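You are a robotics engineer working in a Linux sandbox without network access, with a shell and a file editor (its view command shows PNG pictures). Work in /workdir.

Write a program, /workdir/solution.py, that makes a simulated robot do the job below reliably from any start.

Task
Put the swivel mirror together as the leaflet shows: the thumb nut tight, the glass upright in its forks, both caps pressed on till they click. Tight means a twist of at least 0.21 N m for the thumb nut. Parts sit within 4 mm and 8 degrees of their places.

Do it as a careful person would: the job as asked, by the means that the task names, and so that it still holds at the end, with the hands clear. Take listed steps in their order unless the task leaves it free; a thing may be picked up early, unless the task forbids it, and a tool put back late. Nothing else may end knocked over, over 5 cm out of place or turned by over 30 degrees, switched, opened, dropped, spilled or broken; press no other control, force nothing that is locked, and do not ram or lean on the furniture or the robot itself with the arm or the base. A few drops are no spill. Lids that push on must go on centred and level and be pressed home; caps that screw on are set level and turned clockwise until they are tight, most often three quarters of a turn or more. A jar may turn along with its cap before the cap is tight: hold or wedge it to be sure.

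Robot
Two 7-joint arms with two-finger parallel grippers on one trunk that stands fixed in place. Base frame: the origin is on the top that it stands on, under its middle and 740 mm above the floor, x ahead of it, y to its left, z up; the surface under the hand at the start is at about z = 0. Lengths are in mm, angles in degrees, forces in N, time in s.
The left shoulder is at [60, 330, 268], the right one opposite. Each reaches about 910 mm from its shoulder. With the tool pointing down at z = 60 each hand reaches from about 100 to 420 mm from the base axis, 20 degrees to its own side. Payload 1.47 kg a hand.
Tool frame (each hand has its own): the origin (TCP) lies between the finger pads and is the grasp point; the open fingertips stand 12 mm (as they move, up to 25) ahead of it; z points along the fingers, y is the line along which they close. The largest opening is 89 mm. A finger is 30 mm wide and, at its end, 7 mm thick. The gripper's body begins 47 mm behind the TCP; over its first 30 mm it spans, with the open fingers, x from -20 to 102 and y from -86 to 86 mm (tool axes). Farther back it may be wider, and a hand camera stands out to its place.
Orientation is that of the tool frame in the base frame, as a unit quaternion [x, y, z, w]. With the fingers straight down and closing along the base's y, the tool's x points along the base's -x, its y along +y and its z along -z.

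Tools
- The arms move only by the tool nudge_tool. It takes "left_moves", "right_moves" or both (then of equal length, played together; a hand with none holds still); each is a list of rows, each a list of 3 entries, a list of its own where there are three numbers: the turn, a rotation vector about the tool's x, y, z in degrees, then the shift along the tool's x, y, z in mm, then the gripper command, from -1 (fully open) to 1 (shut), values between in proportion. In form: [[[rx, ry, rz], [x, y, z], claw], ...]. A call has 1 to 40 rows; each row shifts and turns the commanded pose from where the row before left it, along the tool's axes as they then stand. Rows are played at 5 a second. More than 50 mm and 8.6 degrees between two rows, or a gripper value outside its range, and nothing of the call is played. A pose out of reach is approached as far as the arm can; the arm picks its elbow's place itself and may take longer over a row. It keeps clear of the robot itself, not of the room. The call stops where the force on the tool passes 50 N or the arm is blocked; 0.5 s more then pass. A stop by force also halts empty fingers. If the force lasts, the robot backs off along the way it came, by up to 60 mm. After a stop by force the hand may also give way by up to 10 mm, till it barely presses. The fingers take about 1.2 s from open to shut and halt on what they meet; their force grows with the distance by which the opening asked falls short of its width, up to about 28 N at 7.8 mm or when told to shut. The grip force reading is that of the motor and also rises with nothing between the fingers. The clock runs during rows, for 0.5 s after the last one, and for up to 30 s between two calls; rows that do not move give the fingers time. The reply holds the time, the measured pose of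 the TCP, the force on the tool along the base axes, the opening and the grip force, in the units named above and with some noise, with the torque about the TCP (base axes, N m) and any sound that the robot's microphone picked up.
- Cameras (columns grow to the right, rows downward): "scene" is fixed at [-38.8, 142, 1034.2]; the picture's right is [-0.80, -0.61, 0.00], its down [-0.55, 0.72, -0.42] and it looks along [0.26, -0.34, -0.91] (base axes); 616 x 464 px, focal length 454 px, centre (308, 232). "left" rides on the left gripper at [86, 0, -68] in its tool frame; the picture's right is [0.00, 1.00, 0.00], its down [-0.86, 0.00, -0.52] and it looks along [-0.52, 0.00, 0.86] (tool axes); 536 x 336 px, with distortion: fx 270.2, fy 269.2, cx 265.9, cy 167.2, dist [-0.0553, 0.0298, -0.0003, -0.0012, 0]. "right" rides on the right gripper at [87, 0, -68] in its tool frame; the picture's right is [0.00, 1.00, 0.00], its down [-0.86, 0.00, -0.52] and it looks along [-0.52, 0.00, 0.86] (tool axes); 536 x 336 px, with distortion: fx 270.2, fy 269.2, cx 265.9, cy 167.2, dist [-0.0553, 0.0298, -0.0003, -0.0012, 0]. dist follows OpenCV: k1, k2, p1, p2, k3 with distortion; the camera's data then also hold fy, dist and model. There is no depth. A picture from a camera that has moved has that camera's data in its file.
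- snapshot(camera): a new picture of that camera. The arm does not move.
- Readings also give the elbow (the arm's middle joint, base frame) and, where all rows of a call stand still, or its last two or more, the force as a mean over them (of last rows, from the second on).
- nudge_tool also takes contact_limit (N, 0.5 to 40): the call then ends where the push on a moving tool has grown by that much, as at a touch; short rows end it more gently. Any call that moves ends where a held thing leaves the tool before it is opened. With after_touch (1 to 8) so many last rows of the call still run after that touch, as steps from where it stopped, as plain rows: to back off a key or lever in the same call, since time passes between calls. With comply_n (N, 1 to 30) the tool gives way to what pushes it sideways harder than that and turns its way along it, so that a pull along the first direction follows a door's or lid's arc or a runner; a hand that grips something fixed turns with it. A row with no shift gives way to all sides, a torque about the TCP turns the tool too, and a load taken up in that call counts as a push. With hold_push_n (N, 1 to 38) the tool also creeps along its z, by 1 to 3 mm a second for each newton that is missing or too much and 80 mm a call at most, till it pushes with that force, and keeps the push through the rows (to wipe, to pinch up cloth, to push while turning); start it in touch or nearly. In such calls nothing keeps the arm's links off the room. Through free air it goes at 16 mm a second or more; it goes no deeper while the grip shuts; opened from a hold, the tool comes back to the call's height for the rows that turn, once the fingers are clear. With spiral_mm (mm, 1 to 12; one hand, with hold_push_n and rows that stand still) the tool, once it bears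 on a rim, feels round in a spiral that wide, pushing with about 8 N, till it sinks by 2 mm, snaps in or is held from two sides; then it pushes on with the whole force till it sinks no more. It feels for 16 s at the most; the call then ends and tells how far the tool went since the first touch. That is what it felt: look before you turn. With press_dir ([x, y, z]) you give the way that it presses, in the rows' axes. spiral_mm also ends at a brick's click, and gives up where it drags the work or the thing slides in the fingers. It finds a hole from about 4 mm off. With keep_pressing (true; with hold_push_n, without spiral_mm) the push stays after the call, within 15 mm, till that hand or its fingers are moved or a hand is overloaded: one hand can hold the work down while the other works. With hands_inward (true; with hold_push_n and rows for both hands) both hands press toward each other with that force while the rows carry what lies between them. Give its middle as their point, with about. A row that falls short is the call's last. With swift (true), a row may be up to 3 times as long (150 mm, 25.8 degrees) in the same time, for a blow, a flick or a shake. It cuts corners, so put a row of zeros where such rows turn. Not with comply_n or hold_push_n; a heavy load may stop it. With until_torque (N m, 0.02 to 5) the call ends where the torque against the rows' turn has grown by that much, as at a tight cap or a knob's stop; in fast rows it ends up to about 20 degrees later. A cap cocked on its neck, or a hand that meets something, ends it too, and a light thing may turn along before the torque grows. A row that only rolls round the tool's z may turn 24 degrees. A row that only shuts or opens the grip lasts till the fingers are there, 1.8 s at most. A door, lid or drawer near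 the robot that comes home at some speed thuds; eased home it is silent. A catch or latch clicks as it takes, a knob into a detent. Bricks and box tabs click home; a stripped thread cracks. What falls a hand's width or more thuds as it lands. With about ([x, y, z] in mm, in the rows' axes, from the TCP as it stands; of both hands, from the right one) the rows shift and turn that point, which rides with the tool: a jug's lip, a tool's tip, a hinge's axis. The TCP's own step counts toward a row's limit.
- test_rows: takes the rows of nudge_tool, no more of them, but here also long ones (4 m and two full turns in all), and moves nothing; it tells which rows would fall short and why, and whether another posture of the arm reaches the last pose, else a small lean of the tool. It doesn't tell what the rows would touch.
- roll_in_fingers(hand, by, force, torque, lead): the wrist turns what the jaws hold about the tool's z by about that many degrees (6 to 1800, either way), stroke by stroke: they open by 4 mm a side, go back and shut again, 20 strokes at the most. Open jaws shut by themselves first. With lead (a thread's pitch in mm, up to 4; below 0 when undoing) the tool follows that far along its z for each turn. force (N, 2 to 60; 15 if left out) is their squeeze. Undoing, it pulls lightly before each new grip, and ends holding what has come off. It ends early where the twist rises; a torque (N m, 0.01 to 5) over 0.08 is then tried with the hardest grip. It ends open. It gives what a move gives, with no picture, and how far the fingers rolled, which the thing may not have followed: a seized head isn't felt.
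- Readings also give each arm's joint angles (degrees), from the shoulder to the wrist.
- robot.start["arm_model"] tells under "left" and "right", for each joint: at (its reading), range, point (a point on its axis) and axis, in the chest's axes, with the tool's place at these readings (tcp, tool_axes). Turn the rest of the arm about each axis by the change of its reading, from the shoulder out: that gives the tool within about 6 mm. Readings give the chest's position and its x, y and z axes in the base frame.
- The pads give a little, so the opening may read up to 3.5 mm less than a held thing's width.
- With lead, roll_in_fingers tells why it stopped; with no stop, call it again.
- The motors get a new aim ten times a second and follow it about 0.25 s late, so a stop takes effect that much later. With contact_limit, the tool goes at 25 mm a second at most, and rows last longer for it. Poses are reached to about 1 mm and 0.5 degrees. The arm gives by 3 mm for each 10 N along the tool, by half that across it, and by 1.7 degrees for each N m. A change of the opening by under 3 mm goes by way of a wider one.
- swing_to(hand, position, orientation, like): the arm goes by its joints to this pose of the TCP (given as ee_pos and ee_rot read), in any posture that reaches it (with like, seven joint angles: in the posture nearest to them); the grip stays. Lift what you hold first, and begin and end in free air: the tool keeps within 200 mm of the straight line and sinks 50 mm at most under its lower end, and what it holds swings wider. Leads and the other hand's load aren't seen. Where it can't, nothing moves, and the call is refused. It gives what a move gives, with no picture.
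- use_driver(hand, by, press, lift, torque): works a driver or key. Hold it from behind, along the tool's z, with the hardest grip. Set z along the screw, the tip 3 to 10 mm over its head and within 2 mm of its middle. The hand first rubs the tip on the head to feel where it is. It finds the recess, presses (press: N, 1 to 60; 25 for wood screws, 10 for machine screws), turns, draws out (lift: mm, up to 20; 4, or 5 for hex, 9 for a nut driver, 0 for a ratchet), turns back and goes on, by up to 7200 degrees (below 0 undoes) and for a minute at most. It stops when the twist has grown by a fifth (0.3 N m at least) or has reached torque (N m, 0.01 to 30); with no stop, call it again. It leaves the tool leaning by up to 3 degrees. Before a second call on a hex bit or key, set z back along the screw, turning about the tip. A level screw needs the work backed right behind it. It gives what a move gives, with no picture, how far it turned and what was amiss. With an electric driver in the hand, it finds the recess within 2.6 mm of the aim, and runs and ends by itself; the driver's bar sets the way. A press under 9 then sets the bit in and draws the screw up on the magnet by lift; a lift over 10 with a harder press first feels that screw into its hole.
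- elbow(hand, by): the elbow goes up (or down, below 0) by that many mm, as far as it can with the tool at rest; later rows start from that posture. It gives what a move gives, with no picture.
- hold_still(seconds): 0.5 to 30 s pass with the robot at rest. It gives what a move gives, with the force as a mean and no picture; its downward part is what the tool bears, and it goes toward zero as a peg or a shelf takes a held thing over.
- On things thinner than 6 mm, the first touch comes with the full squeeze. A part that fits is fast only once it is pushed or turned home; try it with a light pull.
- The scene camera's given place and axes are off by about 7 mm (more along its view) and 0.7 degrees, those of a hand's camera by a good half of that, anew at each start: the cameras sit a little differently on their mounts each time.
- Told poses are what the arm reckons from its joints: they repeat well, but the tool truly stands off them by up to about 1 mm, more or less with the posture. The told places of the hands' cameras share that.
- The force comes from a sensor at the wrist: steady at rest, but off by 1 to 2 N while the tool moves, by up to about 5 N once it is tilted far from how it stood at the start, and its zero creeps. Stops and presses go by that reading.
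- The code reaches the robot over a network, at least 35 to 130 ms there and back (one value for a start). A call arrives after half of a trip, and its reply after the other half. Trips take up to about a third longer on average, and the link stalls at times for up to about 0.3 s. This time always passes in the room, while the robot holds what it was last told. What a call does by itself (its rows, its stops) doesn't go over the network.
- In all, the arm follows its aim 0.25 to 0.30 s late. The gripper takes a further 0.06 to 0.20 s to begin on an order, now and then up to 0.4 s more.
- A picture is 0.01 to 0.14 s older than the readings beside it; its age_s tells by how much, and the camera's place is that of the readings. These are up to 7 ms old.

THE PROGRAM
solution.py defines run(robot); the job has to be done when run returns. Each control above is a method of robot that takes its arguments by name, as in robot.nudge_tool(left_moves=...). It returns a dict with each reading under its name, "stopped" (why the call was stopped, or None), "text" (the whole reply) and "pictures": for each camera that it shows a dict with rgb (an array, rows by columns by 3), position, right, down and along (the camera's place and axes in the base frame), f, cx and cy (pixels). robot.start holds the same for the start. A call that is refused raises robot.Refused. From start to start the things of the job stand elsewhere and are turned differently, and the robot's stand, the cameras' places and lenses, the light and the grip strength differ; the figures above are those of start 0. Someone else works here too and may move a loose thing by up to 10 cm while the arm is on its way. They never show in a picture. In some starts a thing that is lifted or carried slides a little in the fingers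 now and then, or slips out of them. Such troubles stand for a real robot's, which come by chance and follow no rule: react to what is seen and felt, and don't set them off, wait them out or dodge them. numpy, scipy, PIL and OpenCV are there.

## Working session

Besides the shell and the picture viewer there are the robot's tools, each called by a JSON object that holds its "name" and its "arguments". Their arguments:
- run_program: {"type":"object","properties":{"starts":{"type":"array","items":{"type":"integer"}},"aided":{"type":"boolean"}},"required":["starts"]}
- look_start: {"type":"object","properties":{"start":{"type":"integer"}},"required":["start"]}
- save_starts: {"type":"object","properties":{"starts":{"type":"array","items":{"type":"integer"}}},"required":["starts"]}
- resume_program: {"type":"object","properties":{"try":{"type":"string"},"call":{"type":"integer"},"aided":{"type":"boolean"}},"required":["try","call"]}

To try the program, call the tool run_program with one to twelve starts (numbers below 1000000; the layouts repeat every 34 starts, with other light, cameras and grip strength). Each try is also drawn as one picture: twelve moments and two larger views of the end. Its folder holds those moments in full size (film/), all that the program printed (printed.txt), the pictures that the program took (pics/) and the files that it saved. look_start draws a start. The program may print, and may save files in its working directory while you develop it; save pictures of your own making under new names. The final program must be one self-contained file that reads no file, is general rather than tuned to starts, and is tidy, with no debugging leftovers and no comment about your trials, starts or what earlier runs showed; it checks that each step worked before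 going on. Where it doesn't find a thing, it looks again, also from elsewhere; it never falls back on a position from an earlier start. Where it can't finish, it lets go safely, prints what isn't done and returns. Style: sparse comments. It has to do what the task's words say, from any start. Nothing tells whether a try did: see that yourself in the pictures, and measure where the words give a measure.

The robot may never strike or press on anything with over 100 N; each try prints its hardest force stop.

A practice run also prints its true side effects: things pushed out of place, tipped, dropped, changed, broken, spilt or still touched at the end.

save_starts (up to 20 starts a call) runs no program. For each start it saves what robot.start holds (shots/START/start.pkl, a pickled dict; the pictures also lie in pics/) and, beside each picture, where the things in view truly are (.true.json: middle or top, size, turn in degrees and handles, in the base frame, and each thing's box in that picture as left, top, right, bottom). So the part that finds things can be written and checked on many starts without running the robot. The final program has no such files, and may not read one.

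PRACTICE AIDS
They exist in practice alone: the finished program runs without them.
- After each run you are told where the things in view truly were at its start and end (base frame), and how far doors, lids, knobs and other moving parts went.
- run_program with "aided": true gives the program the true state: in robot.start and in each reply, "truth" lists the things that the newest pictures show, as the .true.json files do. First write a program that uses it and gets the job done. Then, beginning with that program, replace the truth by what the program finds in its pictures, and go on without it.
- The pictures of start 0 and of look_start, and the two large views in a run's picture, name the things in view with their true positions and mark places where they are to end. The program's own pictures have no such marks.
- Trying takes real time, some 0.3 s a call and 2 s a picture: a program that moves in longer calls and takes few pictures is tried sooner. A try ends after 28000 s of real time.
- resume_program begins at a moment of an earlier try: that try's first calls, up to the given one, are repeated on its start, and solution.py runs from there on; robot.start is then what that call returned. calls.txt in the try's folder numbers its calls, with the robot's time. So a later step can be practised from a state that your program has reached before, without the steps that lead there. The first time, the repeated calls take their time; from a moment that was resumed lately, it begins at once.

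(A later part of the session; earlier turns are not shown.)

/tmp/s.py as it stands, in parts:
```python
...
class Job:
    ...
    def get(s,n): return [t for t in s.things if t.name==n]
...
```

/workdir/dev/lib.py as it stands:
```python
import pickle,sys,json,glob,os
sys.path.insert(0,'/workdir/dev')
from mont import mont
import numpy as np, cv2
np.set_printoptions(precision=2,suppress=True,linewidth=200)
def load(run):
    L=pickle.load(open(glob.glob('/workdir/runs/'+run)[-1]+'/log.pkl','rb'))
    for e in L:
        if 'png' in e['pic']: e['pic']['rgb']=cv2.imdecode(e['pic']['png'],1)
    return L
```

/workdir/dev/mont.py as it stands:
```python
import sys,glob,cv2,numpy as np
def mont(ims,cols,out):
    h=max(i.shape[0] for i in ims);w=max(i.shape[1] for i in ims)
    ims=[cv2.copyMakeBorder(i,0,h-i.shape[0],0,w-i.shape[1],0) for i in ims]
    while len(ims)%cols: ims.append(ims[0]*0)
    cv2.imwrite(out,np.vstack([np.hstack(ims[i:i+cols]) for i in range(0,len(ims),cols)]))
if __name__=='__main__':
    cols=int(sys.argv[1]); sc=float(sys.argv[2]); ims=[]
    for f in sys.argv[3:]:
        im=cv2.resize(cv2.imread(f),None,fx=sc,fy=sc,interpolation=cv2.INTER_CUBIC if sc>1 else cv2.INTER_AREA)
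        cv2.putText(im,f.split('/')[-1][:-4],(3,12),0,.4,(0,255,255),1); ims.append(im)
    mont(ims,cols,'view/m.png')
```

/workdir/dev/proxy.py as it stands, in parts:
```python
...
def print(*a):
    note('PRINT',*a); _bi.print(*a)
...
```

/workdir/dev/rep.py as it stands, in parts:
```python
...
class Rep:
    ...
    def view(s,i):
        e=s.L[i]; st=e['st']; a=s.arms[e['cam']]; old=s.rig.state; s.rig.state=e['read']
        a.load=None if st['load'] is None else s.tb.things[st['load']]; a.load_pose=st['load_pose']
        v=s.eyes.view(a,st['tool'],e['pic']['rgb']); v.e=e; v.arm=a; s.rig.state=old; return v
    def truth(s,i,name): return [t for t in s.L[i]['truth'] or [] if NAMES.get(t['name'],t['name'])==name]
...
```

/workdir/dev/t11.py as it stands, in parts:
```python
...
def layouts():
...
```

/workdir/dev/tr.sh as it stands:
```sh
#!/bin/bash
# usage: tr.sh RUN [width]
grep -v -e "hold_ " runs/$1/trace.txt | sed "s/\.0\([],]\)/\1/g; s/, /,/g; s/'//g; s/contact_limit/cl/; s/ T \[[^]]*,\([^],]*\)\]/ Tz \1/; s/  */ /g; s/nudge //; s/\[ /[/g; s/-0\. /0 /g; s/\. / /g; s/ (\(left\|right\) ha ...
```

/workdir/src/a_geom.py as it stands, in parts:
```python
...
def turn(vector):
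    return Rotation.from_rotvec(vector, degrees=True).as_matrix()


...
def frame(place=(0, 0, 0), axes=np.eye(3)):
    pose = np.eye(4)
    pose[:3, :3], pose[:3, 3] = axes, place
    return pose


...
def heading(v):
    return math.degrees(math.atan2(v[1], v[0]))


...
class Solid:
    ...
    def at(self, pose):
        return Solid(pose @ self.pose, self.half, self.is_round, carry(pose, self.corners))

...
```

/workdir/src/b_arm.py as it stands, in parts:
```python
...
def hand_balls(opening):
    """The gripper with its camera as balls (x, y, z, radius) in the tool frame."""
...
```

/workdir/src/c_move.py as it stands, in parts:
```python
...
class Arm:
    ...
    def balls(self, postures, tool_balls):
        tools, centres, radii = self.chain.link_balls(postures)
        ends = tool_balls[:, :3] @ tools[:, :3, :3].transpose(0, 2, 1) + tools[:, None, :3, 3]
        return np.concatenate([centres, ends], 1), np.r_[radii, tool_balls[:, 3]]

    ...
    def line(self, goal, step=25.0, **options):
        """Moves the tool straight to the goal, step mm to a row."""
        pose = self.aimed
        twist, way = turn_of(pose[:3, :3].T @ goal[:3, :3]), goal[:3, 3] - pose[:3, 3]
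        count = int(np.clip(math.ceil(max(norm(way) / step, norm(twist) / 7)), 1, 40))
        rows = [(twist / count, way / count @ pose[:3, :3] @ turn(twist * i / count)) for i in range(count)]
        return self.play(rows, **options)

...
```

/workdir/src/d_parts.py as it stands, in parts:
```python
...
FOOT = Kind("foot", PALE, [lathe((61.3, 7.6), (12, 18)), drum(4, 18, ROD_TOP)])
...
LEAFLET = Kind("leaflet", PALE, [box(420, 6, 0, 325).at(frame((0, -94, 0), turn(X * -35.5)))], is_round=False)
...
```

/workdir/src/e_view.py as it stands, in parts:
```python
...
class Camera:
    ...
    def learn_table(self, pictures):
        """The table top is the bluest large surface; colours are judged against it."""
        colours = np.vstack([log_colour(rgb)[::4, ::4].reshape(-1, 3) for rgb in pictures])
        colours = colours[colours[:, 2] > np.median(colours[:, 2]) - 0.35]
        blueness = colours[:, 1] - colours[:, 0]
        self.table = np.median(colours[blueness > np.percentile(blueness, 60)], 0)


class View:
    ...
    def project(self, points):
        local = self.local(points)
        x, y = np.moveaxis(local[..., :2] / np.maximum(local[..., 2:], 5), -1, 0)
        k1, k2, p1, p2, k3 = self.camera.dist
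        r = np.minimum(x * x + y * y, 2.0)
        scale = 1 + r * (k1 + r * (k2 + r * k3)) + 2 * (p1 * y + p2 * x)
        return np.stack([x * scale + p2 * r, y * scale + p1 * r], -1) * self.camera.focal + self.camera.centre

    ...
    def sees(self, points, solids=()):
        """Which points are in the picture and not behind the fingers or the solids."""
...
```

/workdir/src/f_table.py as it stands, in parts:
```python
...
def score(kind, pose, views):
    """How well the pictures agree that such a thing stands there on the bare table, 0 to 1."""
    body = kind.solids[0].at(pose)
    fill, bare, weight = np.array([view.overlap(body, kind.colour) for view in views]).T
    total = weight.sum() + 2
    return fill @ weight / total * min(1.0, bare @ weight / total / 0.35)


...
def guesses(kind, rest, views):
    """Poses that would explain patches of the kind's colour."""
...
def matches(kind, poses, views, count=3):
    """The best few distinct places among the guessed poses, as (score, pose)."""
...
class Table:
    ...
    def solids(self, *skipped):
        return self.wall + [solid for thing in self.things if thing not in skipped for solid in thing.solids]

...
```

```bash
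cd /workdir; for s in 103 109 106; do echo "== $s"; dev/tr.sh 015_start$s 330 | grep -E -B3 -A1 "swing.*STOP|held up" | head -40;  dev/tr.sh 015_start$s 330 | grep -E "^wall|found leaflet"; done
```

```text
== 103
#11 SNAP 3 right persist/survey/look
#12 15/28 swing r travel/follow/swing dq 0 q [19,-34,0,124,0,90,135] [339.4,-229.9,369.4] F [0.1,-0.2,0.2] Tz 0 op 88.80 
#14 SNAP 4 right persist/survey/look
#15 17/37 swing l travel/follow/swing dq 8 q [28,-30,-3,122,-1,88,-136] [355.4,199.8,367.4] F [0.1,0.4,-0.1] Tz 0 op 88.80 STOP stopped: the arm was blocked the left forearm leant on something,up to 48 N stops so far: 1
PRINT the left arm was held up on its way: stopped: the arm was blocked; the commanded pose is now the measured one
#16 18/39 l survey/rise/line [355.8,200,368.7] F [0.1,0.1,-0.1] Tz -0.01 op 88.80 the left forearm leant on something,up to 13 N stops so far: 1
--
#26 SNAP 7 right persist/survey/look
#27 36/90 swing r travel/follow/swing dq 0 q [19,-34,0,124,0,90,135] [339.9,-230.2,370] F [0.1,-0.2,-0.2] Tz 0 op 88.80 the left forearm leant on something,up to 24 N stops so far: 1
#29 SNAP 8 right persist/survey/look
#30 39/98 swing l travel/follow/swing dq 5 q [23,-30,0,122,0,88,-138] [353.4,201.8,367.2] F [0.4,0.3,-0.5] Tz 0.01 op 88.80 STOP stopped: the arm was blocked (forearm on something outside) the left forearm leant on something,up to 40 N hardest press of base,trunk or arm so far: 36 N stops so far: 2
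PRINT the left arm was held up on its way: stopped: the arm was blocked (forearm on something outside); the commanded pose is now the measured one
#31 40/102 l survey/rise/line [353.4,201.9,368] F [0,0.4,0] Tz 0.01 op 88.80 hardest press of base,trunk or arm so far: 36 N stops so far: 2
found leaflet 0.85 [422.55 319.72 0 ] -5.00
wall (90,np.float64(485.0)) 1163
== 109
#11 SNAP 3 right persist/survey/look
#12 15/32 swing r travel/follow/swing dq 0 q [19,-34,0,124,0,90,134] [339.8,-230,369.6] F [-0.2,0,-0.5] Tz -0.01 op 88.70 
#14 SNAP 4 right persist/survey/look
#15 19/41 swing l travel/follow/swing dq 11 q [31,-26,-2,120,0,85,-142] [364.8,168.3,357] F [0.1,0,-0.1] Tz 0 op 88.70 STOP stopped: the arm was blocked the left forearm leant on something,up to 57 N hardest press of base,trunk or arm so far: 56 N stops so far: 1
PRINT the left arm was held up on its way: stopped: the arm was blocked; the commanded pose is now the measured one
#16 20/45 l survey/rise/line [364.8,168.2,357.8] F [-0.1,0.1,-0.1] Tz -0.01 op 88.70 hardest press of base,trunk or arm so far: 56 N stops so far: 1
found leaflet 0.85 [584.95 309.48 0 ] -0.00
wall (90,np.float64(501.6470884204765)) 2161
== 106
#128 246/729 r reach_for/open_to/stay [397.6,-420.7,470.1] F [-0.7,0.3,0] Tz 0.03 op 48.80 
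 make way left 18 [-90 1 0 75 0 104 -0.] 101.27 True 104.49
#129 248/735 swing l swing/swing/swing dq 1 q [28,31,0,68,0,81,50] [609.8,37.9,265.3] F [0,0.2,-0.1] Tz 0 op 33.70 
#130 250/738 swing l swing/swing/swing dq 23 q [11,26,0,70,0,84,43] [652.1,217.3,301.2] F [-0.2,-2,0.3] Tz -0.01 op 33.70 STOP stopped: the force on the tool passed its limit at 50 N (the readings are from after the stop) stops so far: 1,the hardest at 50 N
PRINT the left arm was held up on its way: stopped: the force on the tool passed its limit at 50 N (the readings are from after the stop); the commanded pose is now the measured one
PLAN thumb nut right 17.95 tilt -15.00 seat [370 170 0.]
found leaflet 0.88 [556.52 -330.9 0 ] -100.00
wall (1.2722218725854067e-14,np.float64(783.6781107153774)) 1919
```

```bash
cd /workdir; ls runs/015_start109 runs/015_start109/film; cat runs/015_start109/printed.txt
```

```text
runs/015_start109:
calls.txt
film
film.png
log.pkl
pics
printed.txt
solution.py
start.pkl
trace.txt

runs/015_start109/film:
00_0s.png
01_13s.png
02_19s.png
03_32s.png
04_38s.png
05_49s.png
06_65s.png
07_79s.png
08_84s.png
09_99s.png
10_105s.png
11_119s.png
the left arm was held up on its way: stopped (left hand): the arm was blocked; the commanded pose is now the measured one
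the dish can't be brought to its place
the dish can't be brought to its place
the dish can't be brought to its place
the dish can't be brought to its place
the dish can't be brought to its place
the dish can't be brought to its place
Not done: fit the dish; fit the sleeve; fit the cross bar; fit the thumb nut; tighten the thumb nut; fit the post; fit the post; fit the glass; fit the cap; fit the cap; set the glass upright
```

```bash
cd /workdir; python3 - <<'E'
import sys; sys.path.insert(0,'dev')
from lib import *
fs=['runs/015_start109/film/02_19s.png']+sorted(glob.glob('runs/015_start103/film/*'))[:1]+sorted(glob.glob('runs/015_start106/film/*'))[3:5]
print(fs)
mont([cv2.resize(cv2.imread(f),None,fx=0.75,fy=0.75) for f in fs],2,'view/m.png')
print(cv2.imread(fs[0]).shape)
E
```

```text
['runs/015_start109/film/02_19s.png', 'runs/015_start103/film/00_0s.png', 'runs/015_start106/film/03_103s.png', 'runs/015_start106/film/04_153s.png']
(400, 640, 3)
```

View /workdir/view/m.png

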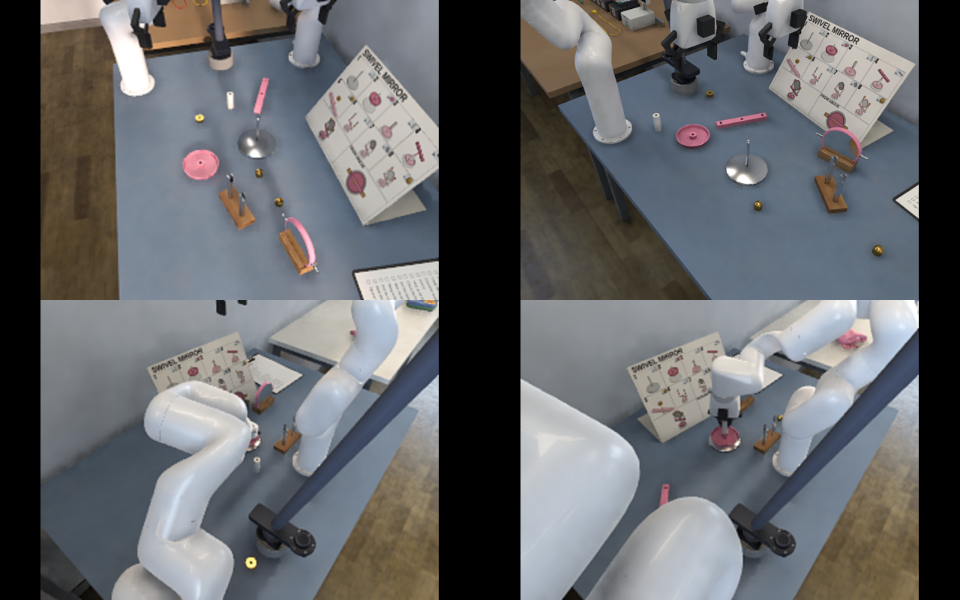

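```bash
cd /workdir; ls shots/1 shots/1/pics; python3 - <<'E'
import json,glob,pickle,numpy as np
for s in range(34):
    T={}
    for f in glob.glob(f'shots/{s}/pics/*.true.json'):
        d=json.load(open(f)); d=d if isinstance(d,list) else d.get('things',d)
        for t in d: T[t['name']]=t
    st=pickle.load(open(f'shots/{s}/start.pkl','rb'))
    l=[t for n,t in T.items() if 'leaf' in n]
    print(s,[(np.round(t.get('middle',t.get('top'))).astype(int).tolist(),t.get('turn')) for t in l],np.round(st['left_joint angles']).astype(int).tolist(),np.round(st['right_joint angles']).astype(int).tolist(),[n for n in T if n not in('mirror foot','trinket dish','stem sleeve','fork post','round mirror','post cap','mirror holder','cross bar','thumb nut','post holder') and 'leaf' not in n])
E
cat dev/t10.py dev/t11.py
```

```text
shots/1:
pics
start.pkl

shots/1/pics:
000_left.json
000_left.png
000_left.true.json
000_right.json
000_right.png
000_right.true.json
000_scene.json
000_scene.png
000_scene.true.json
from rep import *
import rep
rep.note=lambda *a: print('   ',*[f'{x:.2f}' if isinstance(x,float) else x for x in a]) if a[0]=='calibrated' else None
for run in sys.argv[1:]:
  for d in sorted(glob.glob('runs/'+run)):
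    r=Rep(d[5:]); V=[]; t0=time.time()
    for e in [e for e in r.L[1:] if e['cam']!='scene'][:8]:
        a=r.arms[e['cam']]; r.rig.state=e['read']; c=r.eyes.cameras[a]
        V.append(r.eyes.view(a,frame(a.pose[:3,3],(told_pose(e['pic'])@inv(c.told))[:3,:3]),e['pic']['rgb'])); V[-1].e=e
    if len(V)<8: continue
    print(d); r.eyes.calibrate(V); o=[]
    for t in r.tb.things:
        T=[x for v in V for x in v.e['truth'] or [] if NAMES.get(x['name'],x['name'])==t.name]
        if t.on is None: o.append(t.name[:4]+(' LOST' if t.lost else ' %.1f'%min([norm(t.pose[:2,3]-x['centre'][:2]) for x in T] or [-1])))
    print('   ',*o,'t%.0f'%(time.time()-t0),flush=True)
# kinematic dry run of all travels
from rep import *
import rep, re
rep.QUIET[0]=len(sys.argv)<3
def layouts():
    out={}
    for l in open('dev/starts.txt'):
        if l.startswith('=='): cur=out.setdefault(int(l.split()[1]),[]); continue
        m=re.match(r'\s+([a-z ]+) (\[.*?\]) (\[.*?\]) (-?\d+)',l)
        if m: c=eval(m[2]); cur.append((NAMES.get(m[1],m[1]),frame((c[0],c[1],0),turn(Z*int(m[4])))))
    for cur in out.values():
        P=[p for n,p in cur if n=='post']
        if len(P)==2: cur.append(('post holder',frame((P[0]+P[1])[:3,3]/2,P[0][:3,:3])))
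        cur+=[('glass holder',p) for n,p in cur if n=='glass']
    return out
class Fake(R):
    def __init__(s,st): s.start=st; s.s=dict(st); s.n=0; s.path=0; s.maxq1=0
    def set(s,arm,q):
        T=arm.chain.forward(q)[0][0]; s.s=dict(s.s); s.s.update({arm.name+'_joint angles':q,arm.name+'_ee_pos':T[:3,3],arm.name+'_ee_rot':Rotation.from_matrix(T[:3,:3]).as_quat()}); return s.s
    def swing_to(s,hand,like,**k): s.n+=1; s.maxq1=max(s.maxq1,abs(like[0])); return s.set(s.arms[hand],np.array(like))
def setup(s,LY,jit=0):
    f=Fake(pickle.load(open(f'shots/{s%34}/start.pkl','rb'))); j=Job(f); tb=j.table; f.arms={a.name:a for a in j.rig.arms}
    for n,p in LY[s%34]:
        t=next((t for t in tb.things if t.name==n and t.on is None and t.pose is None),None)
        if t: t.pose=p; t.lost=False
    rg=np.random.default_rng(s)
    if s>=34:
        for t in rg.choice([tb.foot,tb.foot,tb.dish,tb.sleeve,tb.bar,tb.nut,*tb.caps],2,replace=False):
            for k in range(50):
                if t.pose is None: break
                p=frame(turn(Z*rg.uniform(0,360))@X*rg.uniform(50,100))@t.pose
                if clearance(np.vstack([carry(p,x.corners*k) for x in t.kind.solids for k in (1,.7,.4,0)]),0,tb.solids(t)+j.rig.body)>15: t.pose=p; break
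    ax=tb.leaflet.pose[:3,:3]; tb.wall=[box(4000,600,0,1500,y=max((tb.leaflet.solids[0].corners@ax[:,1]).max()+40,max(a.chain.shoulder@ax[:,1] for a in j.rig.arms)+130)+300).at(frame(axes=ax))]
    tb.spots=np.array(list(product(range(50,600,20),range(-450,450,20),[0.])))
    for a in j.rig.arms:
        sd=np.sign(a.chain.shoulder[1]); g=frame((340,sd*230,370),aim(sd*115))[None]; j.rig.state=f.set(a,a.chain.solve(g,a.chain.elbow_up(g))[0][0])
    return f,j
if __name__=='__main__':
  LY=layouts()
  for s in eval(sys.argv[1]):
    f,j=setup(s,LY); tb=j.table; pl=j.planner; o=[]; t0=time.time()
    for part in tb.parts:
        if part is tb.bar and part.pose is not None: pl.choose_bar_yaw()
        seat=pl.seats(part)[0]
        for a in j.rig.arms: a.shunned.clear()
        for k in range(5 if part.pose is not None else 0):
            p=pl.plan(part)
            if not p.pick: o.append(part.name[:4]+':NONE'+str(part.pose[:2,3])); break
            seat=p.seat; a=p.pick.arm; sv=part.on,part.local
            o.append(part.name[:4]+':%s%.0f/%.0f'%(a.name[0],np.degrees(np.arcsin(p.pick.grip[2,0])),p.cost))
            try:
                w='pick'; f.s[a.name+'_opening']=part.kind.width+20; a.travel(p.pick.posture,tb.solids(),60)
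                f.s[a.name+'_opening']=part.kind.width; a.load,a.load_pose=part,inv(p.pick.grip); part.on=part.local=None
                w='place'; a.travel(pl.delivery(a,seat).posture,tb.solids(),seat.lift(part.kind)); a.load=None
            except Trouble as e:
                if len(sys.argv)>2: g=a.shunned[-1]; E=np.array([a.posture,g]); print(part.name,w,a.name,'from',a.posture.round(),a.pose[:3,3].round(),'to',g.round(),a.chain.forward(g)[0][0,:3,3].round(),'other',a.other.posture.round(),'room',a.room(E,a.tool_balls(),tb.solids()),a.room(E,a.tool_balls(),tb.solids(),True),'\n',a.route(g,tb.solids(),False)); sys.exit()
                o.append('FAIL-'+w); a.load=None; part.on,part.local=sv; continue
            if seat.base is not None: break
            o.append('relay'+str(seat.pose[:2,3])); part.on,part.local=None,seat.local
        seat=seat if seat.base else pl.seats(part)[0]
        part.on,part.local=seat.base,seat.local
    print(s,*[x for x in o if not re.search(r'[lr](-?0|42)/[2-7]$',x)],'n',f.n,'q1 %.0f'%f.maxq1,'t%.0f'%(time.time()-t0),flush=True)AttributeError: 'NoneType' object has no attribute 'rint'

The above exception was the direct cause of the following exception:

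Traceback (most recent call last):
  File "<stdin>", line 9, in <module>
TypeError: loop of ufunc does not support argument 0 of type NoneType which has no callable rint method
```

```bash
cd /workdir; cat > /tmp/a.py <<'E'
import sys; sys.path.insert(0,'dev')
from t11 import *
LY=layouts()
for s in range(34):
    st=pickle.load(open(f'shots/{s}/start.pkl','rb'))
    p=[p for n,p in LY[s] if n=='leaflet'][0]
    y=heading(p[:3,1]); ax=turn(Z*(round(y/90)*90))[:,0]
    back=(LEAFLET.solids[0].at(p).corners@ax).max()
    print(s,p[:2,3],round(y),'dist',round(p[:3,3]@ax),'back',round(back),np.round(st['left_joint angles']).astype(int).tolist(),np.round(st['right_joint angles']).astype(int).tolist())
ims=[]
for s in range(34):
    im=cv2.imread(f'shots/{s}/pics/000_scene.png'); im=cv2.resize(im,None,fx=.42,fy=.42,interpolation=cv2.INTER_AREA); cv2.putText(im,str(s),(5,20),0,.6,(0,0,255),2); ims.append(im)
mont(ims,6,'view/m.png')
E
OMP_NUM_THREADS=1 python3 /tmp/a.py
```

```text
0 [604. -66.] 4 dist 604 back 716 [42, 20, 6, 80, -2, 81, -132] [-64, -24, 28, 122, 11, 79, 140]
1 [425. 320.] 85 dist 320 back 435 [40, -10, -13, 123, -2, 67, -152] [82, -27, -50, 124, -21, 75, -139]
2 [655. 147.] 4 dist 655 back 767 [81, -40, -50, 131, -30, 79, -135] [26, -1, 6, 116, 0, 66, -148]
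3 [ 674. -207.] -4 dist 674 back 786 [46, 7, 6, 89, -1, 83, -129] [-86, -14, -3, 128, -1, 66, 92]
4 [ 553. -337.] -10 dist 553 back 685 [44, 3, 5, 102, 0, 75, -132] [-85, -14, -3, 128, -1, 66, 92]
5 [616. 115.] -7 dist 616 back 738 [51, -33, -30, 132, -16, 78, -151] [28, 5, 10, 95, -1, 80, -142]
6 [ 665. -193.] 2 dist 665 back 769 [30, 11, 12, 96, -2, 73, -137] [-68, -15, -3, 118, -1, 77, 109]
7 [587. 311.] 91 dist 311 back 412 [34, -24, -2, 123, -1, 81, -148] [82, -28, -52, 129, -23, 70, -139]
8 [621. -80.] -5 dist 621 back 736 [45, 7, 6, 90, -1, 82, -128] [-65, -20, 38, 122, 13, 75, 148]
9 [657. 114.] 0 dist 657 back 754 [-24, -11, 7, 123, 1, 67, 162] [6, 7, 24, 91, -3, 82, -149]
10 [506. 326.] 79 dist 326 back 461 [40, -22, -6, 121, -2, 81, -145] [82, -25, -52, 127, -20, 70, -140]
11 [605.  60.] 44 dist 605 back 821 [3, 24, 35, 88, -14, 73, -141] [74, -57, -46, 129, -38, 97, -140]
12 [651.  33.] 47 dist 33 back 247 [41, 3, 7, 102, 0, 75, -132] [-57, -25, 32, 127, 14, 75, 150]
13 [537. 301.] 81 dist 301 back 430 [45, -19, -9, 121, -3, 78, -143] [90, -47, -55, 123, -37, 89, -133]
14 [ 579. -122.] 3 dist 579 back 687 [37, 18, 9, 96, -3, 67, -133] [-55, -36, 20, 126, 12, 88, 142]
15 [ 629. -147.] -13 dist 629 back 771 [35, 18, 11, 96, -4, 67, -133] [-70, -20, 44, 124, 15, 71, 148]
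16 [636.   7.] 6 dist 636 back 755 [32, -8, 8, 114, 1, 74, -140] [-75, -21, 42, 126, 15, 71, 141]
17 [ 603. -282.] 0 dist 603 back 700 [30, 9, 10, 92, -2, 80, -139] [-61, -22, 24, 117, 9, 83, 140]
18 [ 631. -291.] -1 dist 631 back 732 [41, 18, 5, 88, -2, 74, -134] [-88, -15, -1, 118, 0, 77, 91]
19 [609. 315.] 8 dist 609 back 734 [-89, -18, 66, 107, 16, 81, 153] [36, 12, 6, 97, -2, 71, -137]
20 [652. 231.] -2 dist 652 back 756 [-25, -12, 7, 125, 2, 67, 161] [26, 6, 13, 100, -2, 74, -141]
21 [646. 149.] 20 dist 646 back 809 [-48, -17, 15, 114, 4, 83, 146] [45, 4, 5, 98, 0, 78, -131]
22 [616. -94.] 15 dist 616 back 764 [30, 15, 14, 99, -4, 66, -134] [-62, -25, 26, 123, 11, 80, 140]
23 [669. -29.] 5 dist 669 back 784 [30, 10, 11, 95, -2, 75, -138] [-54, -20, 16, 134, 6, 65, 139]
24 [ 637. -172.] 1 dist 637 back 738 [42, 19, 5, 85, -2, 76, -133] [-56, -35, 31, 130, 18, 81, 148]
25 [487. 305.] 87 dist 305 back 413 [38, -5, -22, 119, -2, 66, -163] [-52, -29, 45, 132, 21, 70, 161]
26 [ 621. -121.] 11 dist 621 back 756 [26, 11, 17, 86, -3, 84, -137] [-88, -15, -1, 121, 0, 74, 91]
27 [ 414. -342.] -91 dist 342 back 443 [-83, -24, 64, 121, 23, 72, 152] [8, 9, 28, 100, -4, 72, -144]
28 [ 683. -243.] 9 dist 683 back 812 [36, 14, 7, 97, -2, 69, -136] [-91, -14, 2, 128, 0, 65, 91]
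29 [ 617. -247.] 8 dist 617 back 742 [40, 17, 5, 92, -2, 71, -134] [-85, -15, -3, 113, -1, 82, 92]
30 [653. 293.] 106 dist 293 back 444 [38, -17, -15, 128, -5, 69, -154] [83, -20, -52, 122, -16, 71, -141]
31 [ 672. -174.] 1 dist 672 back 773 [48, 8, 4, 89, -1, 83, -128] [-88, -15, -1, 122, 0, 73, 91]
32 [ 663. -119.] 7 dist 663 back 785 [29, 20, 13, 94, -5, 67, -137] [-86, -14, -3, 126, -1, 68, 92]
33 [ 665. -231.] 1 dist 665 back 766 [33, 18, 14, 96, -5, 67, -132] [-71, -15, -1, 122, 0, 74, 109]
```

View /workdir/view/m.png

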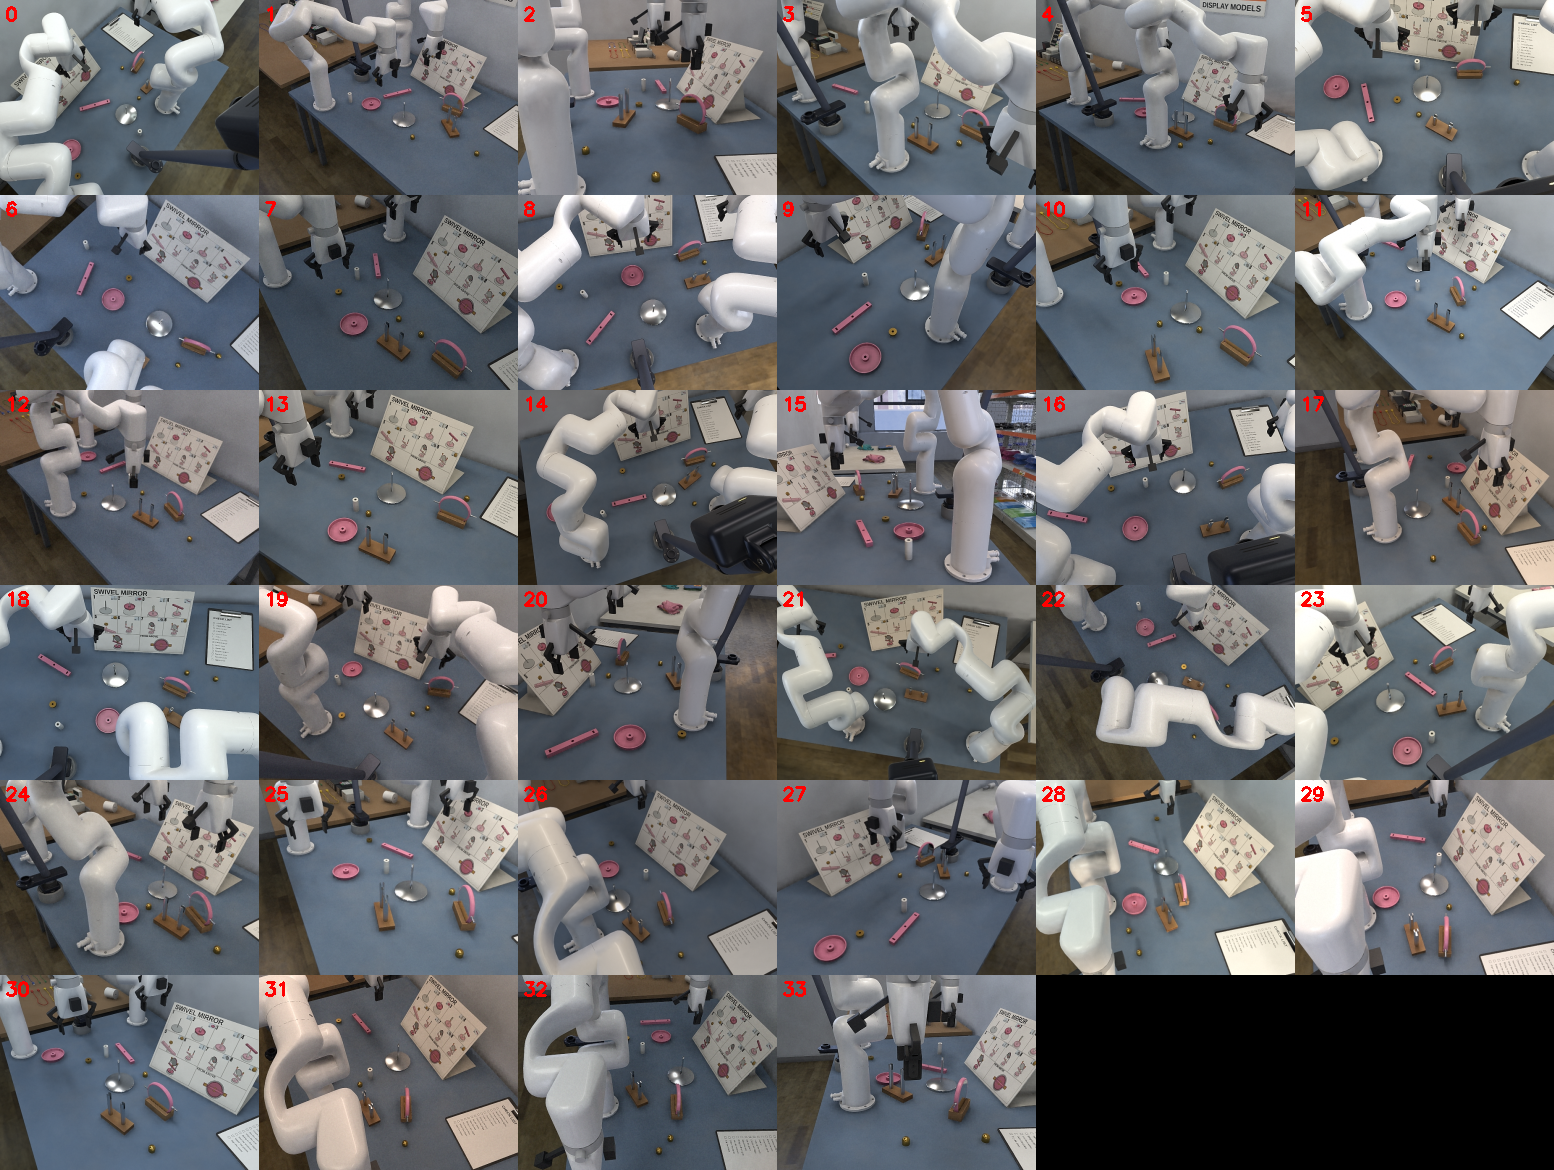

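```bash
cd /workdir; cat > /tmp/a.py <<'E'
import sys; sys.path.insert(0,'dev')
from rep import *
ims=[]
for run,qs,ax in (('015_start103',[[28,-30,-3,122,-1,88,-136],[23,-30,0,122,0,88,-138]],1),('015_start109',[[31,-26,-2,120,0,85,-142]],1),('015_start106',[[11,26,0,70,0,84,43],[9,26,0,70,0,84,43]],0)):
    r=Rep(run); a=r.arms['left']
    for q in qs:
        c,rad=a.balls(np.array([q],float),hand_balls(34)); e=c[0,:,ax]+rad; i=e.argmax(); print(run,q,i,c[0,i],e[i])
    # top view mosaic
    n=[i for i,e in enumerate(r.L) if e and 'survey' in e['tag']][-8:]
    r.at(min(n[-1]+1,len(r.L)-1)); 
    xs,ys=np.meshgrid(np.arange(1000,-200,-2.5),np.arange(700,-700,-2.5),indexing='ij'); P=np.stack([xs,ys,0*xs],-1).reshape(-1,3)
    acc=[]
    for i in n:
        v=r.view(i); u=v.project(P).astype(np.float32).reshape(*xs.shape,2); im=cv2.remap(v.rgb,u[...,0],u[...,1],1).astype(float); im[~v.sees(P).reshape(xs.shape)]=np.nan; acc.append(im)
    im=np.nan_to_num(np.nanmedian(acc,0)).astype(np.uint8)[:,:,::-1].copy()
    for g in range(-600,1000,100): cv2.line(im,(0,int((1000-g)/2.5)),(10,int((1000-g)/2.5)),(0,255,0)); cv2.putText(im,str(g),(10,int((1000-g)/2.5)),0,.3,(0,255,0)); cv2.line(im,(int((700-g)/2.5),0),(int((700-g)/2.5),10),(0,255,0)); cv2.putText(im,str(g),(int((700-g)/2.5),20),0,.3,(0,255,0))
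    ims.append(im)
mont(ims,3,'view/m.png')
E
OMP_NUM_THREADS=1 python3 /tmp/a.py 2>&1 | grep -v -i warn; dev/tr.sh 015_start109 250 | sed -n 10,50p
```

```text
  im=np.nan_to_num(np.nanmedian(acc,0)).astype(np.uint8)[:,:,::-1].copy()
015_start103 [28, -30, -3, 122, -1, 88, -136] 8 [ -4.43 429.62 546.58] 479.61807617987813
015_start103 [23, -30, 0, 122, 0, 88, -138] 8 [-11.56 420.17 548.06] 470.16827656299955
015_start109 [31, -26, -2, 120, 0, 85, -142] 8 [ 18.16 421.47 553.57] 471.4703552843458
015_start106 [11, 26, 0, 70, 0, 84, 43] 57 [729.08 265.02 382.82] 752.075561637057
015_start106 [9, 26, 0, 70, 0, 84, 43] 57 [730.93 288.41 382.82] 753.9348069429509
#14 SNAP 4 right persist/survey/look
#15 19/41 swing l travel/follow/swing dq 11 q [31,-26,-2,120,0,85,-142] [364.8,168.3,357] F [0.1,0,-0.1] Tz 0 op 88.70 STOP stopped: the arm was blocked the left forearm leant on something,up to 57 N hardest press of base,trunk or arm so far: 56 N st
PRINT the left arm was held up on its way: stopped: the arm was blocked; the commanded pose is now the measured one
#16 20/45 l survey/rise/line [364.8,168.2,357.8] F [-0.1,0.1,-0.1] Tz -0.01 op 88.70 hardest press of base,trunk or arm so far: 56 N stops so far: 1
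#17 20/46 r survey/rise/line [339.9,-230,371.4] F [0.2,0,-0.2] Tz -0.01 op 88.70 hardest press of base,trunk or arm so far: 56 N stops so far: 1
#18 27/57 swing r travel/follow/swing dq 2 q [22,-34,-2,124,-1,90,-135] [339.9,-229.8,370.2] F [-0.1,-0.4,-0.3] Tz -0.01 op 88.70 hardest press of base,trunk or arm so far: 56 N stops so far: 1
#20 SNAP 5 right persist/survey/look
#21 30/73 swing r travel/follow/swing dq 0 q [20,-34,0,124,0,90,-45] [340,-230.3,369.9] F [-0.2,-0.3,0.1] Tz 0 op 88.70 hardest press of base,trunk or arm so far: 56 N stops so far: 1
#23 SNAP 6 right persist/survey/look
#24 34/87 swing r travel/follow/swing dq 1 q [20,-34,0,124,0,90,45] [339.8,-230,369.6] F [0,-0.1,0.1] Tz -0.01 op 88.70 hardest press of base,trunk or arm so far: 56 N stops so far: 1
#26 SNAP 7 right persist/survey/look
#27 38/98 swing r travel/follow/swing dq 1 q [19,-34,0,124,0,90,135] [339.8,-230.3,369.7] F [0.1,-0.2,0] Tz 0 op 88.70 hardest press of base,trunk or arm so far: 56 N stops so far: 1
#29 SNAP 8 right persist/survey/look
#30 40/107 swing l travel/follow/swing dq 2 q [21,-34,-1,124,0,90,-135] [339.8,230.8,370.9] F [-0.1,0.3,0] Tz 0 op 88.70 hardest press of base,trunk or arm so far: 56 N stops so far: 1
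#32 SNAP 9 left persist/survey/look
#33 44/121 swing l travel/follow/swing dq 1 q [19,-34,0,124,0,90,-46] [340,230.2,369.8] F [0,0.1,-0.2] Tz -0.01 op 88.70 hardest press of base,trunk or arm so far: 56 N stops so far: 1
#35 SNAP 10 left persist/survey/look
#36 48/135 swing l travel/follow/swing dq 0 q [20,-34,0,124,0,90,45] [339.8,229.6,369.9] F [0,0.4,-0.1] Tz -0.01 op 88.70 hardest press of base,trunk or arm so far: 56 N stops so far: 1
#38 SNAP 11 left persist/survey/look
#39 52/147 swing l travel/follow/swing dq 0 q [20,-34,0,124,0,90,135] [339.9,229.8,369.7] F [0.1,0.3,-0.1] Tz -0.01 op 88.70 hardest press of base,trunk or arm so far: 56 N stops so far: 1
#41 SNAP 12 left persist/survey/look
found glass holder 1.37 [828.22 20.82 0 ] -169.88
found dish 0.91 [493.12 -168.86 0 ] 62.89
found cross bar 0.88 [236.78 98.77 0 ] 153.11
found post holder 0.85 [665.61 -98.07 0 ] -164.67
calibrated 0.97 [2.04 -2.28 9.99 0.28 -0.61 0.12] [-1.89 3.31 0.96 0.04 0.08 -0.01]
found glass holder 1.50 [823.17 19.34 0 ] -168.33
found dish 0.94 [492.4 -166.99 0 ] -167.02
found cap 0.92 [567.85 -5.17 0 ] 149.68
found post holder 0.91 [662.87 -98.4 0 ] -164.26
found cap 0.91 [677.19 22.04 0 ] 145.19
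found cross bar 0.90 [235.36 99.31 0 ] 153.19
found thumb nut 0.89 [300.4 -137.31 0 ] 121.83
found sleeve 0.86 [261.79 -20.76 0 ] 124.10
found leaflet 0.85 [584.95 309.48 0 ] -0.00
found foot 0.72 [1326.83 137.73 0 ] -165.53
calibrated 0.97 [2.07 -2.29 9.98 0.28 -0.62 0.13] [-1.92 3.29 0.97 0.03 0.09 -0.02]
wall (90,np.float64(501.6470884204765)) 2161
DONE find the parts
PRINT the dish cant be brought to its place
#42 65/193 swing r travel/follow/swing dq 2 q [15,-14,-2,113,0,82,134] [452.7,-238.5,344.3] F [0,-0.6,0.1] Tz 0 op 88.70 hardest press of base,trunk or arm so far: 56 N stops so far: 1
```

View /workdir/view/m.png

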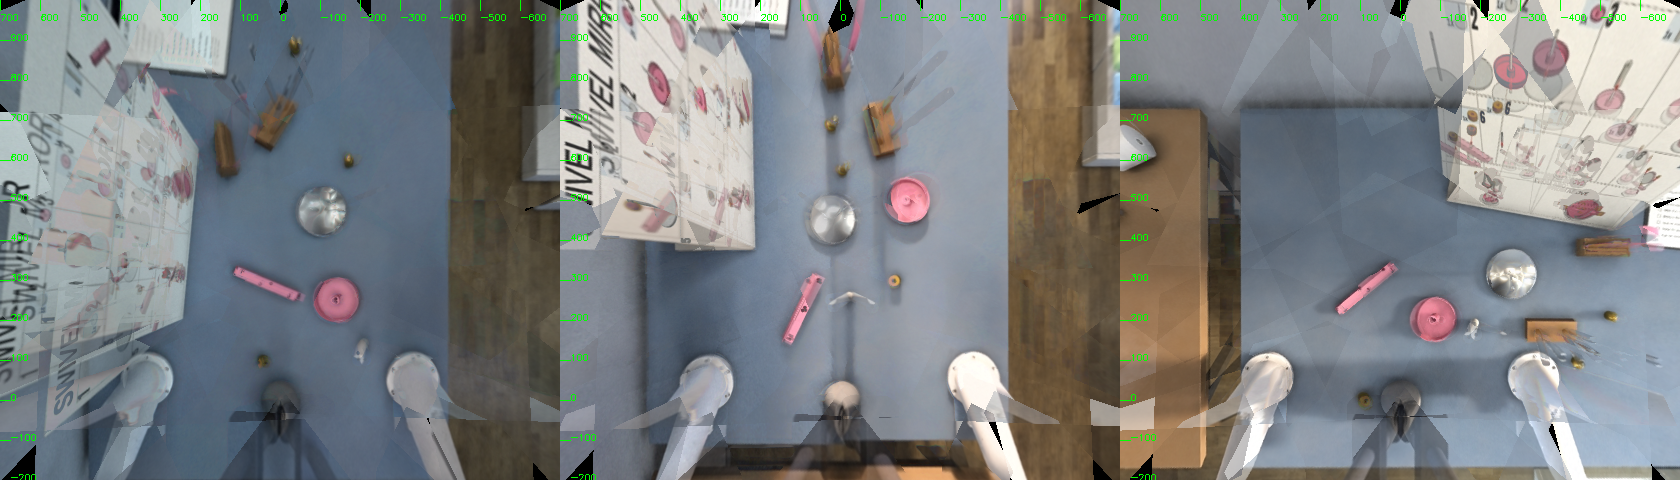

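```bash
cd /workdir; cat > /tmp/a.py <<'E'
import sys; sys.path.insert(0,'dev')
from rep import *
ims=[]
PAL=np.array([(140,100,60),(230,230,230),(180,100,255),(30,80,140),(0,220,255),(0,0,0)],np.uint8)
for d in sorted(glob.glob('runs/015_*')):
    r=Rep(d[5:]); n=[i for i,e in enumerate(r.L) if e and 'survey' in e['tag']][-8:]
    r.at(min(n[-1]+1,len(r.L)-1)); V=[r.view(i) for i in n]
    for c in r.eyes.cameras.values(): c.learn_table([v.rgb for v in V if v.camera is c])
    T=[t for i in n for t in r.truth(i,'foot')][0]['centre']
    print(d[-3:],T[:2],'true %.2f'%score(FOOT,frame((*T[:2],0)),V),[(round(float(s),2),p[:2,3].round().tolist()) for s,p in matches(FOOT,guesses(FOOT,frame(),V),V)],[l for l in open(d+'/trace.txt') if l.startswith('wall')][0][:50].strip())
    if d.endswith('109'):
        for v in V:
            if v.sees(np.array([[*T[:2],10.]]))[0]: ims+= [cv2.resize(x,None,fx=.6,fy=.6) for x in (v.rgb[:,:,::-1],PAL[v.classes])]
mont(ims,4,'view/m.png')
E
OMP_NUM_THREADS=1 python3 /tmp/a.py; for s in 103 106 108 111 113; do echo "== $s"; dev/tr.sh 015_start$s 150 | grep -B2 "PRINT the foot is not" | grep -E "SNAP|fit" | paste - - | head -3; done
```

```text
102 [203.0, -139.0] true 0.89 [(0.88, [202.0, -139.0]), (0.62, [-8.0, -2.0]), (0.6, [531.0, 548.0])] wall (1.2722218725854067e-14, np.float64(785.0)) 1
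103 [470.0, -102.0] true 0.91 [(0.91, [471.0, -101.0]), (0.61, [-9.0, 2.0]), (0.6, [-8.0, 3.0])] wall (90.0, np.float64(485.0)) 1163
104 [451.0, 133.0] true 0.89 [(0.9, [449.0, 133.0]), (0.9, [449.0, 133.0]), (0.55, [600.0, 314.0])] wall (1.2722218725854067e-14, np.float64(835.0)) 1
105 [421.0, -253.0] true 0.89 [(0.9, [421.0, -252.0]), (0.9, [419.0, -253.0]), (0.5, [710.0, -627.0])] wall (1.2722218725854067e-14, np.float64(825.0)) 2
106 [315.0, -275.0] true 0.87 [(0.88, [316.0, -275.0]), (0.69, [328.0, -1061.0]), (0.87, [317.0, -275.0])] wall (1.2722218725854067e-14, np.float64(783.67811
108 [342.0, -298.0] true 0.95 [(0.95, [341.0, -298.0]), (0.52, [717.0, -677.0]), (0.58, [602.0, 451.0])] wall (-1.2722218725854067e-14, np.float64(835.0))
109 [450.0, 21.0] true 0.66 [(0.72, [1327.0, 142.0]), (0.66, [451.0, 20.0]), (0.71, [-6.0, -4.0])] wall (90.0, np.float64(501.6470884204765)) 2161
110 [192.0, -99.0] true 0.87 [(0.87, [193.0, -100.0]), (0.65, [-8.0, 1.0]), (0.65, [-7.0, 0.0])] wall (1.2722218725854067e-14, np.float64(829.75543
111 [254.0, 254.0] true 0.87 [(0.87, [256.0, 254.0]), (0.87, [255.0, 253.0]), (0.56, [614.0, 287.0])] wall (-1.2722218725854067e-14, np.float64(835.0))
112 [517.0, 41.0] true 0.92 [(0.93, [517.0, 42.0]), (0.73, [-8.0, 2.0]), (0.73, [-7.0, 0.0])] wall (90.00000000000001, np.float64(485.0)) 938
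113 [337.0, -2.0] true 0.93 [(0.93, [337.0, -3.0]), (0.93, [335.0, -4.0]), (0.93, [335.0, -3.0])] wall (45.0, np.float64(634.3250352560273)) 1147
114 [305.0, -276.0] true 0.87 [(0.88, [307.0, -275.0]), (0.88, [305.0, -275.0]), (0.67, [-9.0, 1.0])] wall (45.0, np.float64(634.3250352560273)) 1088
== 103
 fit foot q 0.79 at [469.61 -102.27 0.04] 96.69 moved [0.51 -0.13 0.04] [0 0 -0.07] bare 0.60	 fit foot q 0.74 at [469.45 -102.56 0.15] -159.29 moved [-0.47 -0.51 0.15] [0 0 0.3] bare 0.60
 fit foot q 0.75 at [469.78 -102.16 0.04] -134.31 moved [-0.35 -0.01 0.04] [0 0 0.18] bare 0.59	 fit foot q 0.76 at [469.61 -102.2 -0.01] -153.34 moved [-0.48 -0.06 -0.01] [0 0 0.13] bare 0.59
 fit foot q 0.74 at [469.69 -102.23 -0.18] -164.27 moved [-0.25 -0.09 -0.18] [0 0 0.28] bare 0.60	
== 106
 fit foot q 0.63 at [318.32 -272.04 -0.47] 173.04 moved [0.52 3.58 -0.47] [0 0 2.95] bare 0.58	 fit foot q 0.62 at [318.38 -271.97 -0.22] -176.81 moved [0.67 3.98 -0.22] [0 0 2.86] bare 0.63
 fit foot q 0.62 at [317.84 -272.42 -0.69] -179.23 moved [0.23 3.22 -0.69] [0 0 2.46] bare 0.55	 fit foot q 0.62 at [318.55 -271.81 -0.42] -178.91 moved [0.81 3.89 -0.42] [0 0 2.78] bare 0.52
== 108
 fit foot q 0.83 at [339.8 -296.77 -0.23] -156.88 moved [0.35 0.6 -0.23] [0 0 -0.4] bare 0.59	 fit foot q 0.83 at [339.68 -296.72 -0.01] -145.84 moved [-0.2 0.45 -0.01] [0 0 -0.35] bare 0.59
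 fit foot q 0.85 at [339.69 -296.61 -0.14] -143.84 moved [-0.1 0.53 -0.14] [0 0 -0.33] bare 0.58	 fit foot q 0.85 at [339.67 -296.7 -0.1 ] -143.86 moved [-0.18 0.59 -0.1 ] [0 0 -0.33] bare 0.58
 fit foot q 0.84 at [339.77 -296.69 -0.03] -146.85 moved [-0.1 0.36 -0.03] [0 0 -0.28] bare 0.59	 fit foot q 0.84 at [339.75 -296.4 -0.07] -142.91 moved [-0.08 0.74 -0.07] [0 0 -0.36] bare 0.59
== 111
 fit foot q 0.80 at [254.58 255.87 -0.34] 53.43 moved [-0.74 1.14 -0.34] [0 0 -0.3] bare 0.58	 fit foot q 0.80 at [254.4 255.9 -0.24] 120.38 moved [-0.6 -0.21 -0.24] [0 0 -0.28] bare 0.57
 fit foot q 0.82 at [254.54 255.97 -0.33] 121.30 moved [-0.35 0.15 -0.33] [0 0 -0.31] bare 0.56	 fit foot q 0.81 at [254.38 255.85 -0.42] 120.40 moved [-0.55 -0.02 -0.42] [0 0 -0.2] bare 0.57
 fit foot q 0.83 at [254.67 256.13 -0.19] 121.37 moved [-0.14 0.02 -0.19] [0 0 -0.24] bare 0.57	 fit foot q 0.83 at [254.41 256.02 -0.2 ] 120.44 moved [-0.52 0.18 -0.2 ] [0 0 -0.21] bare 0.55
== 113
 fit foot q 0.61 at [337.31 -2.13 -0.22] 62.50 moved [1.7 0.96 -0.22] [0 0 -0.7] bare 0.46	
```

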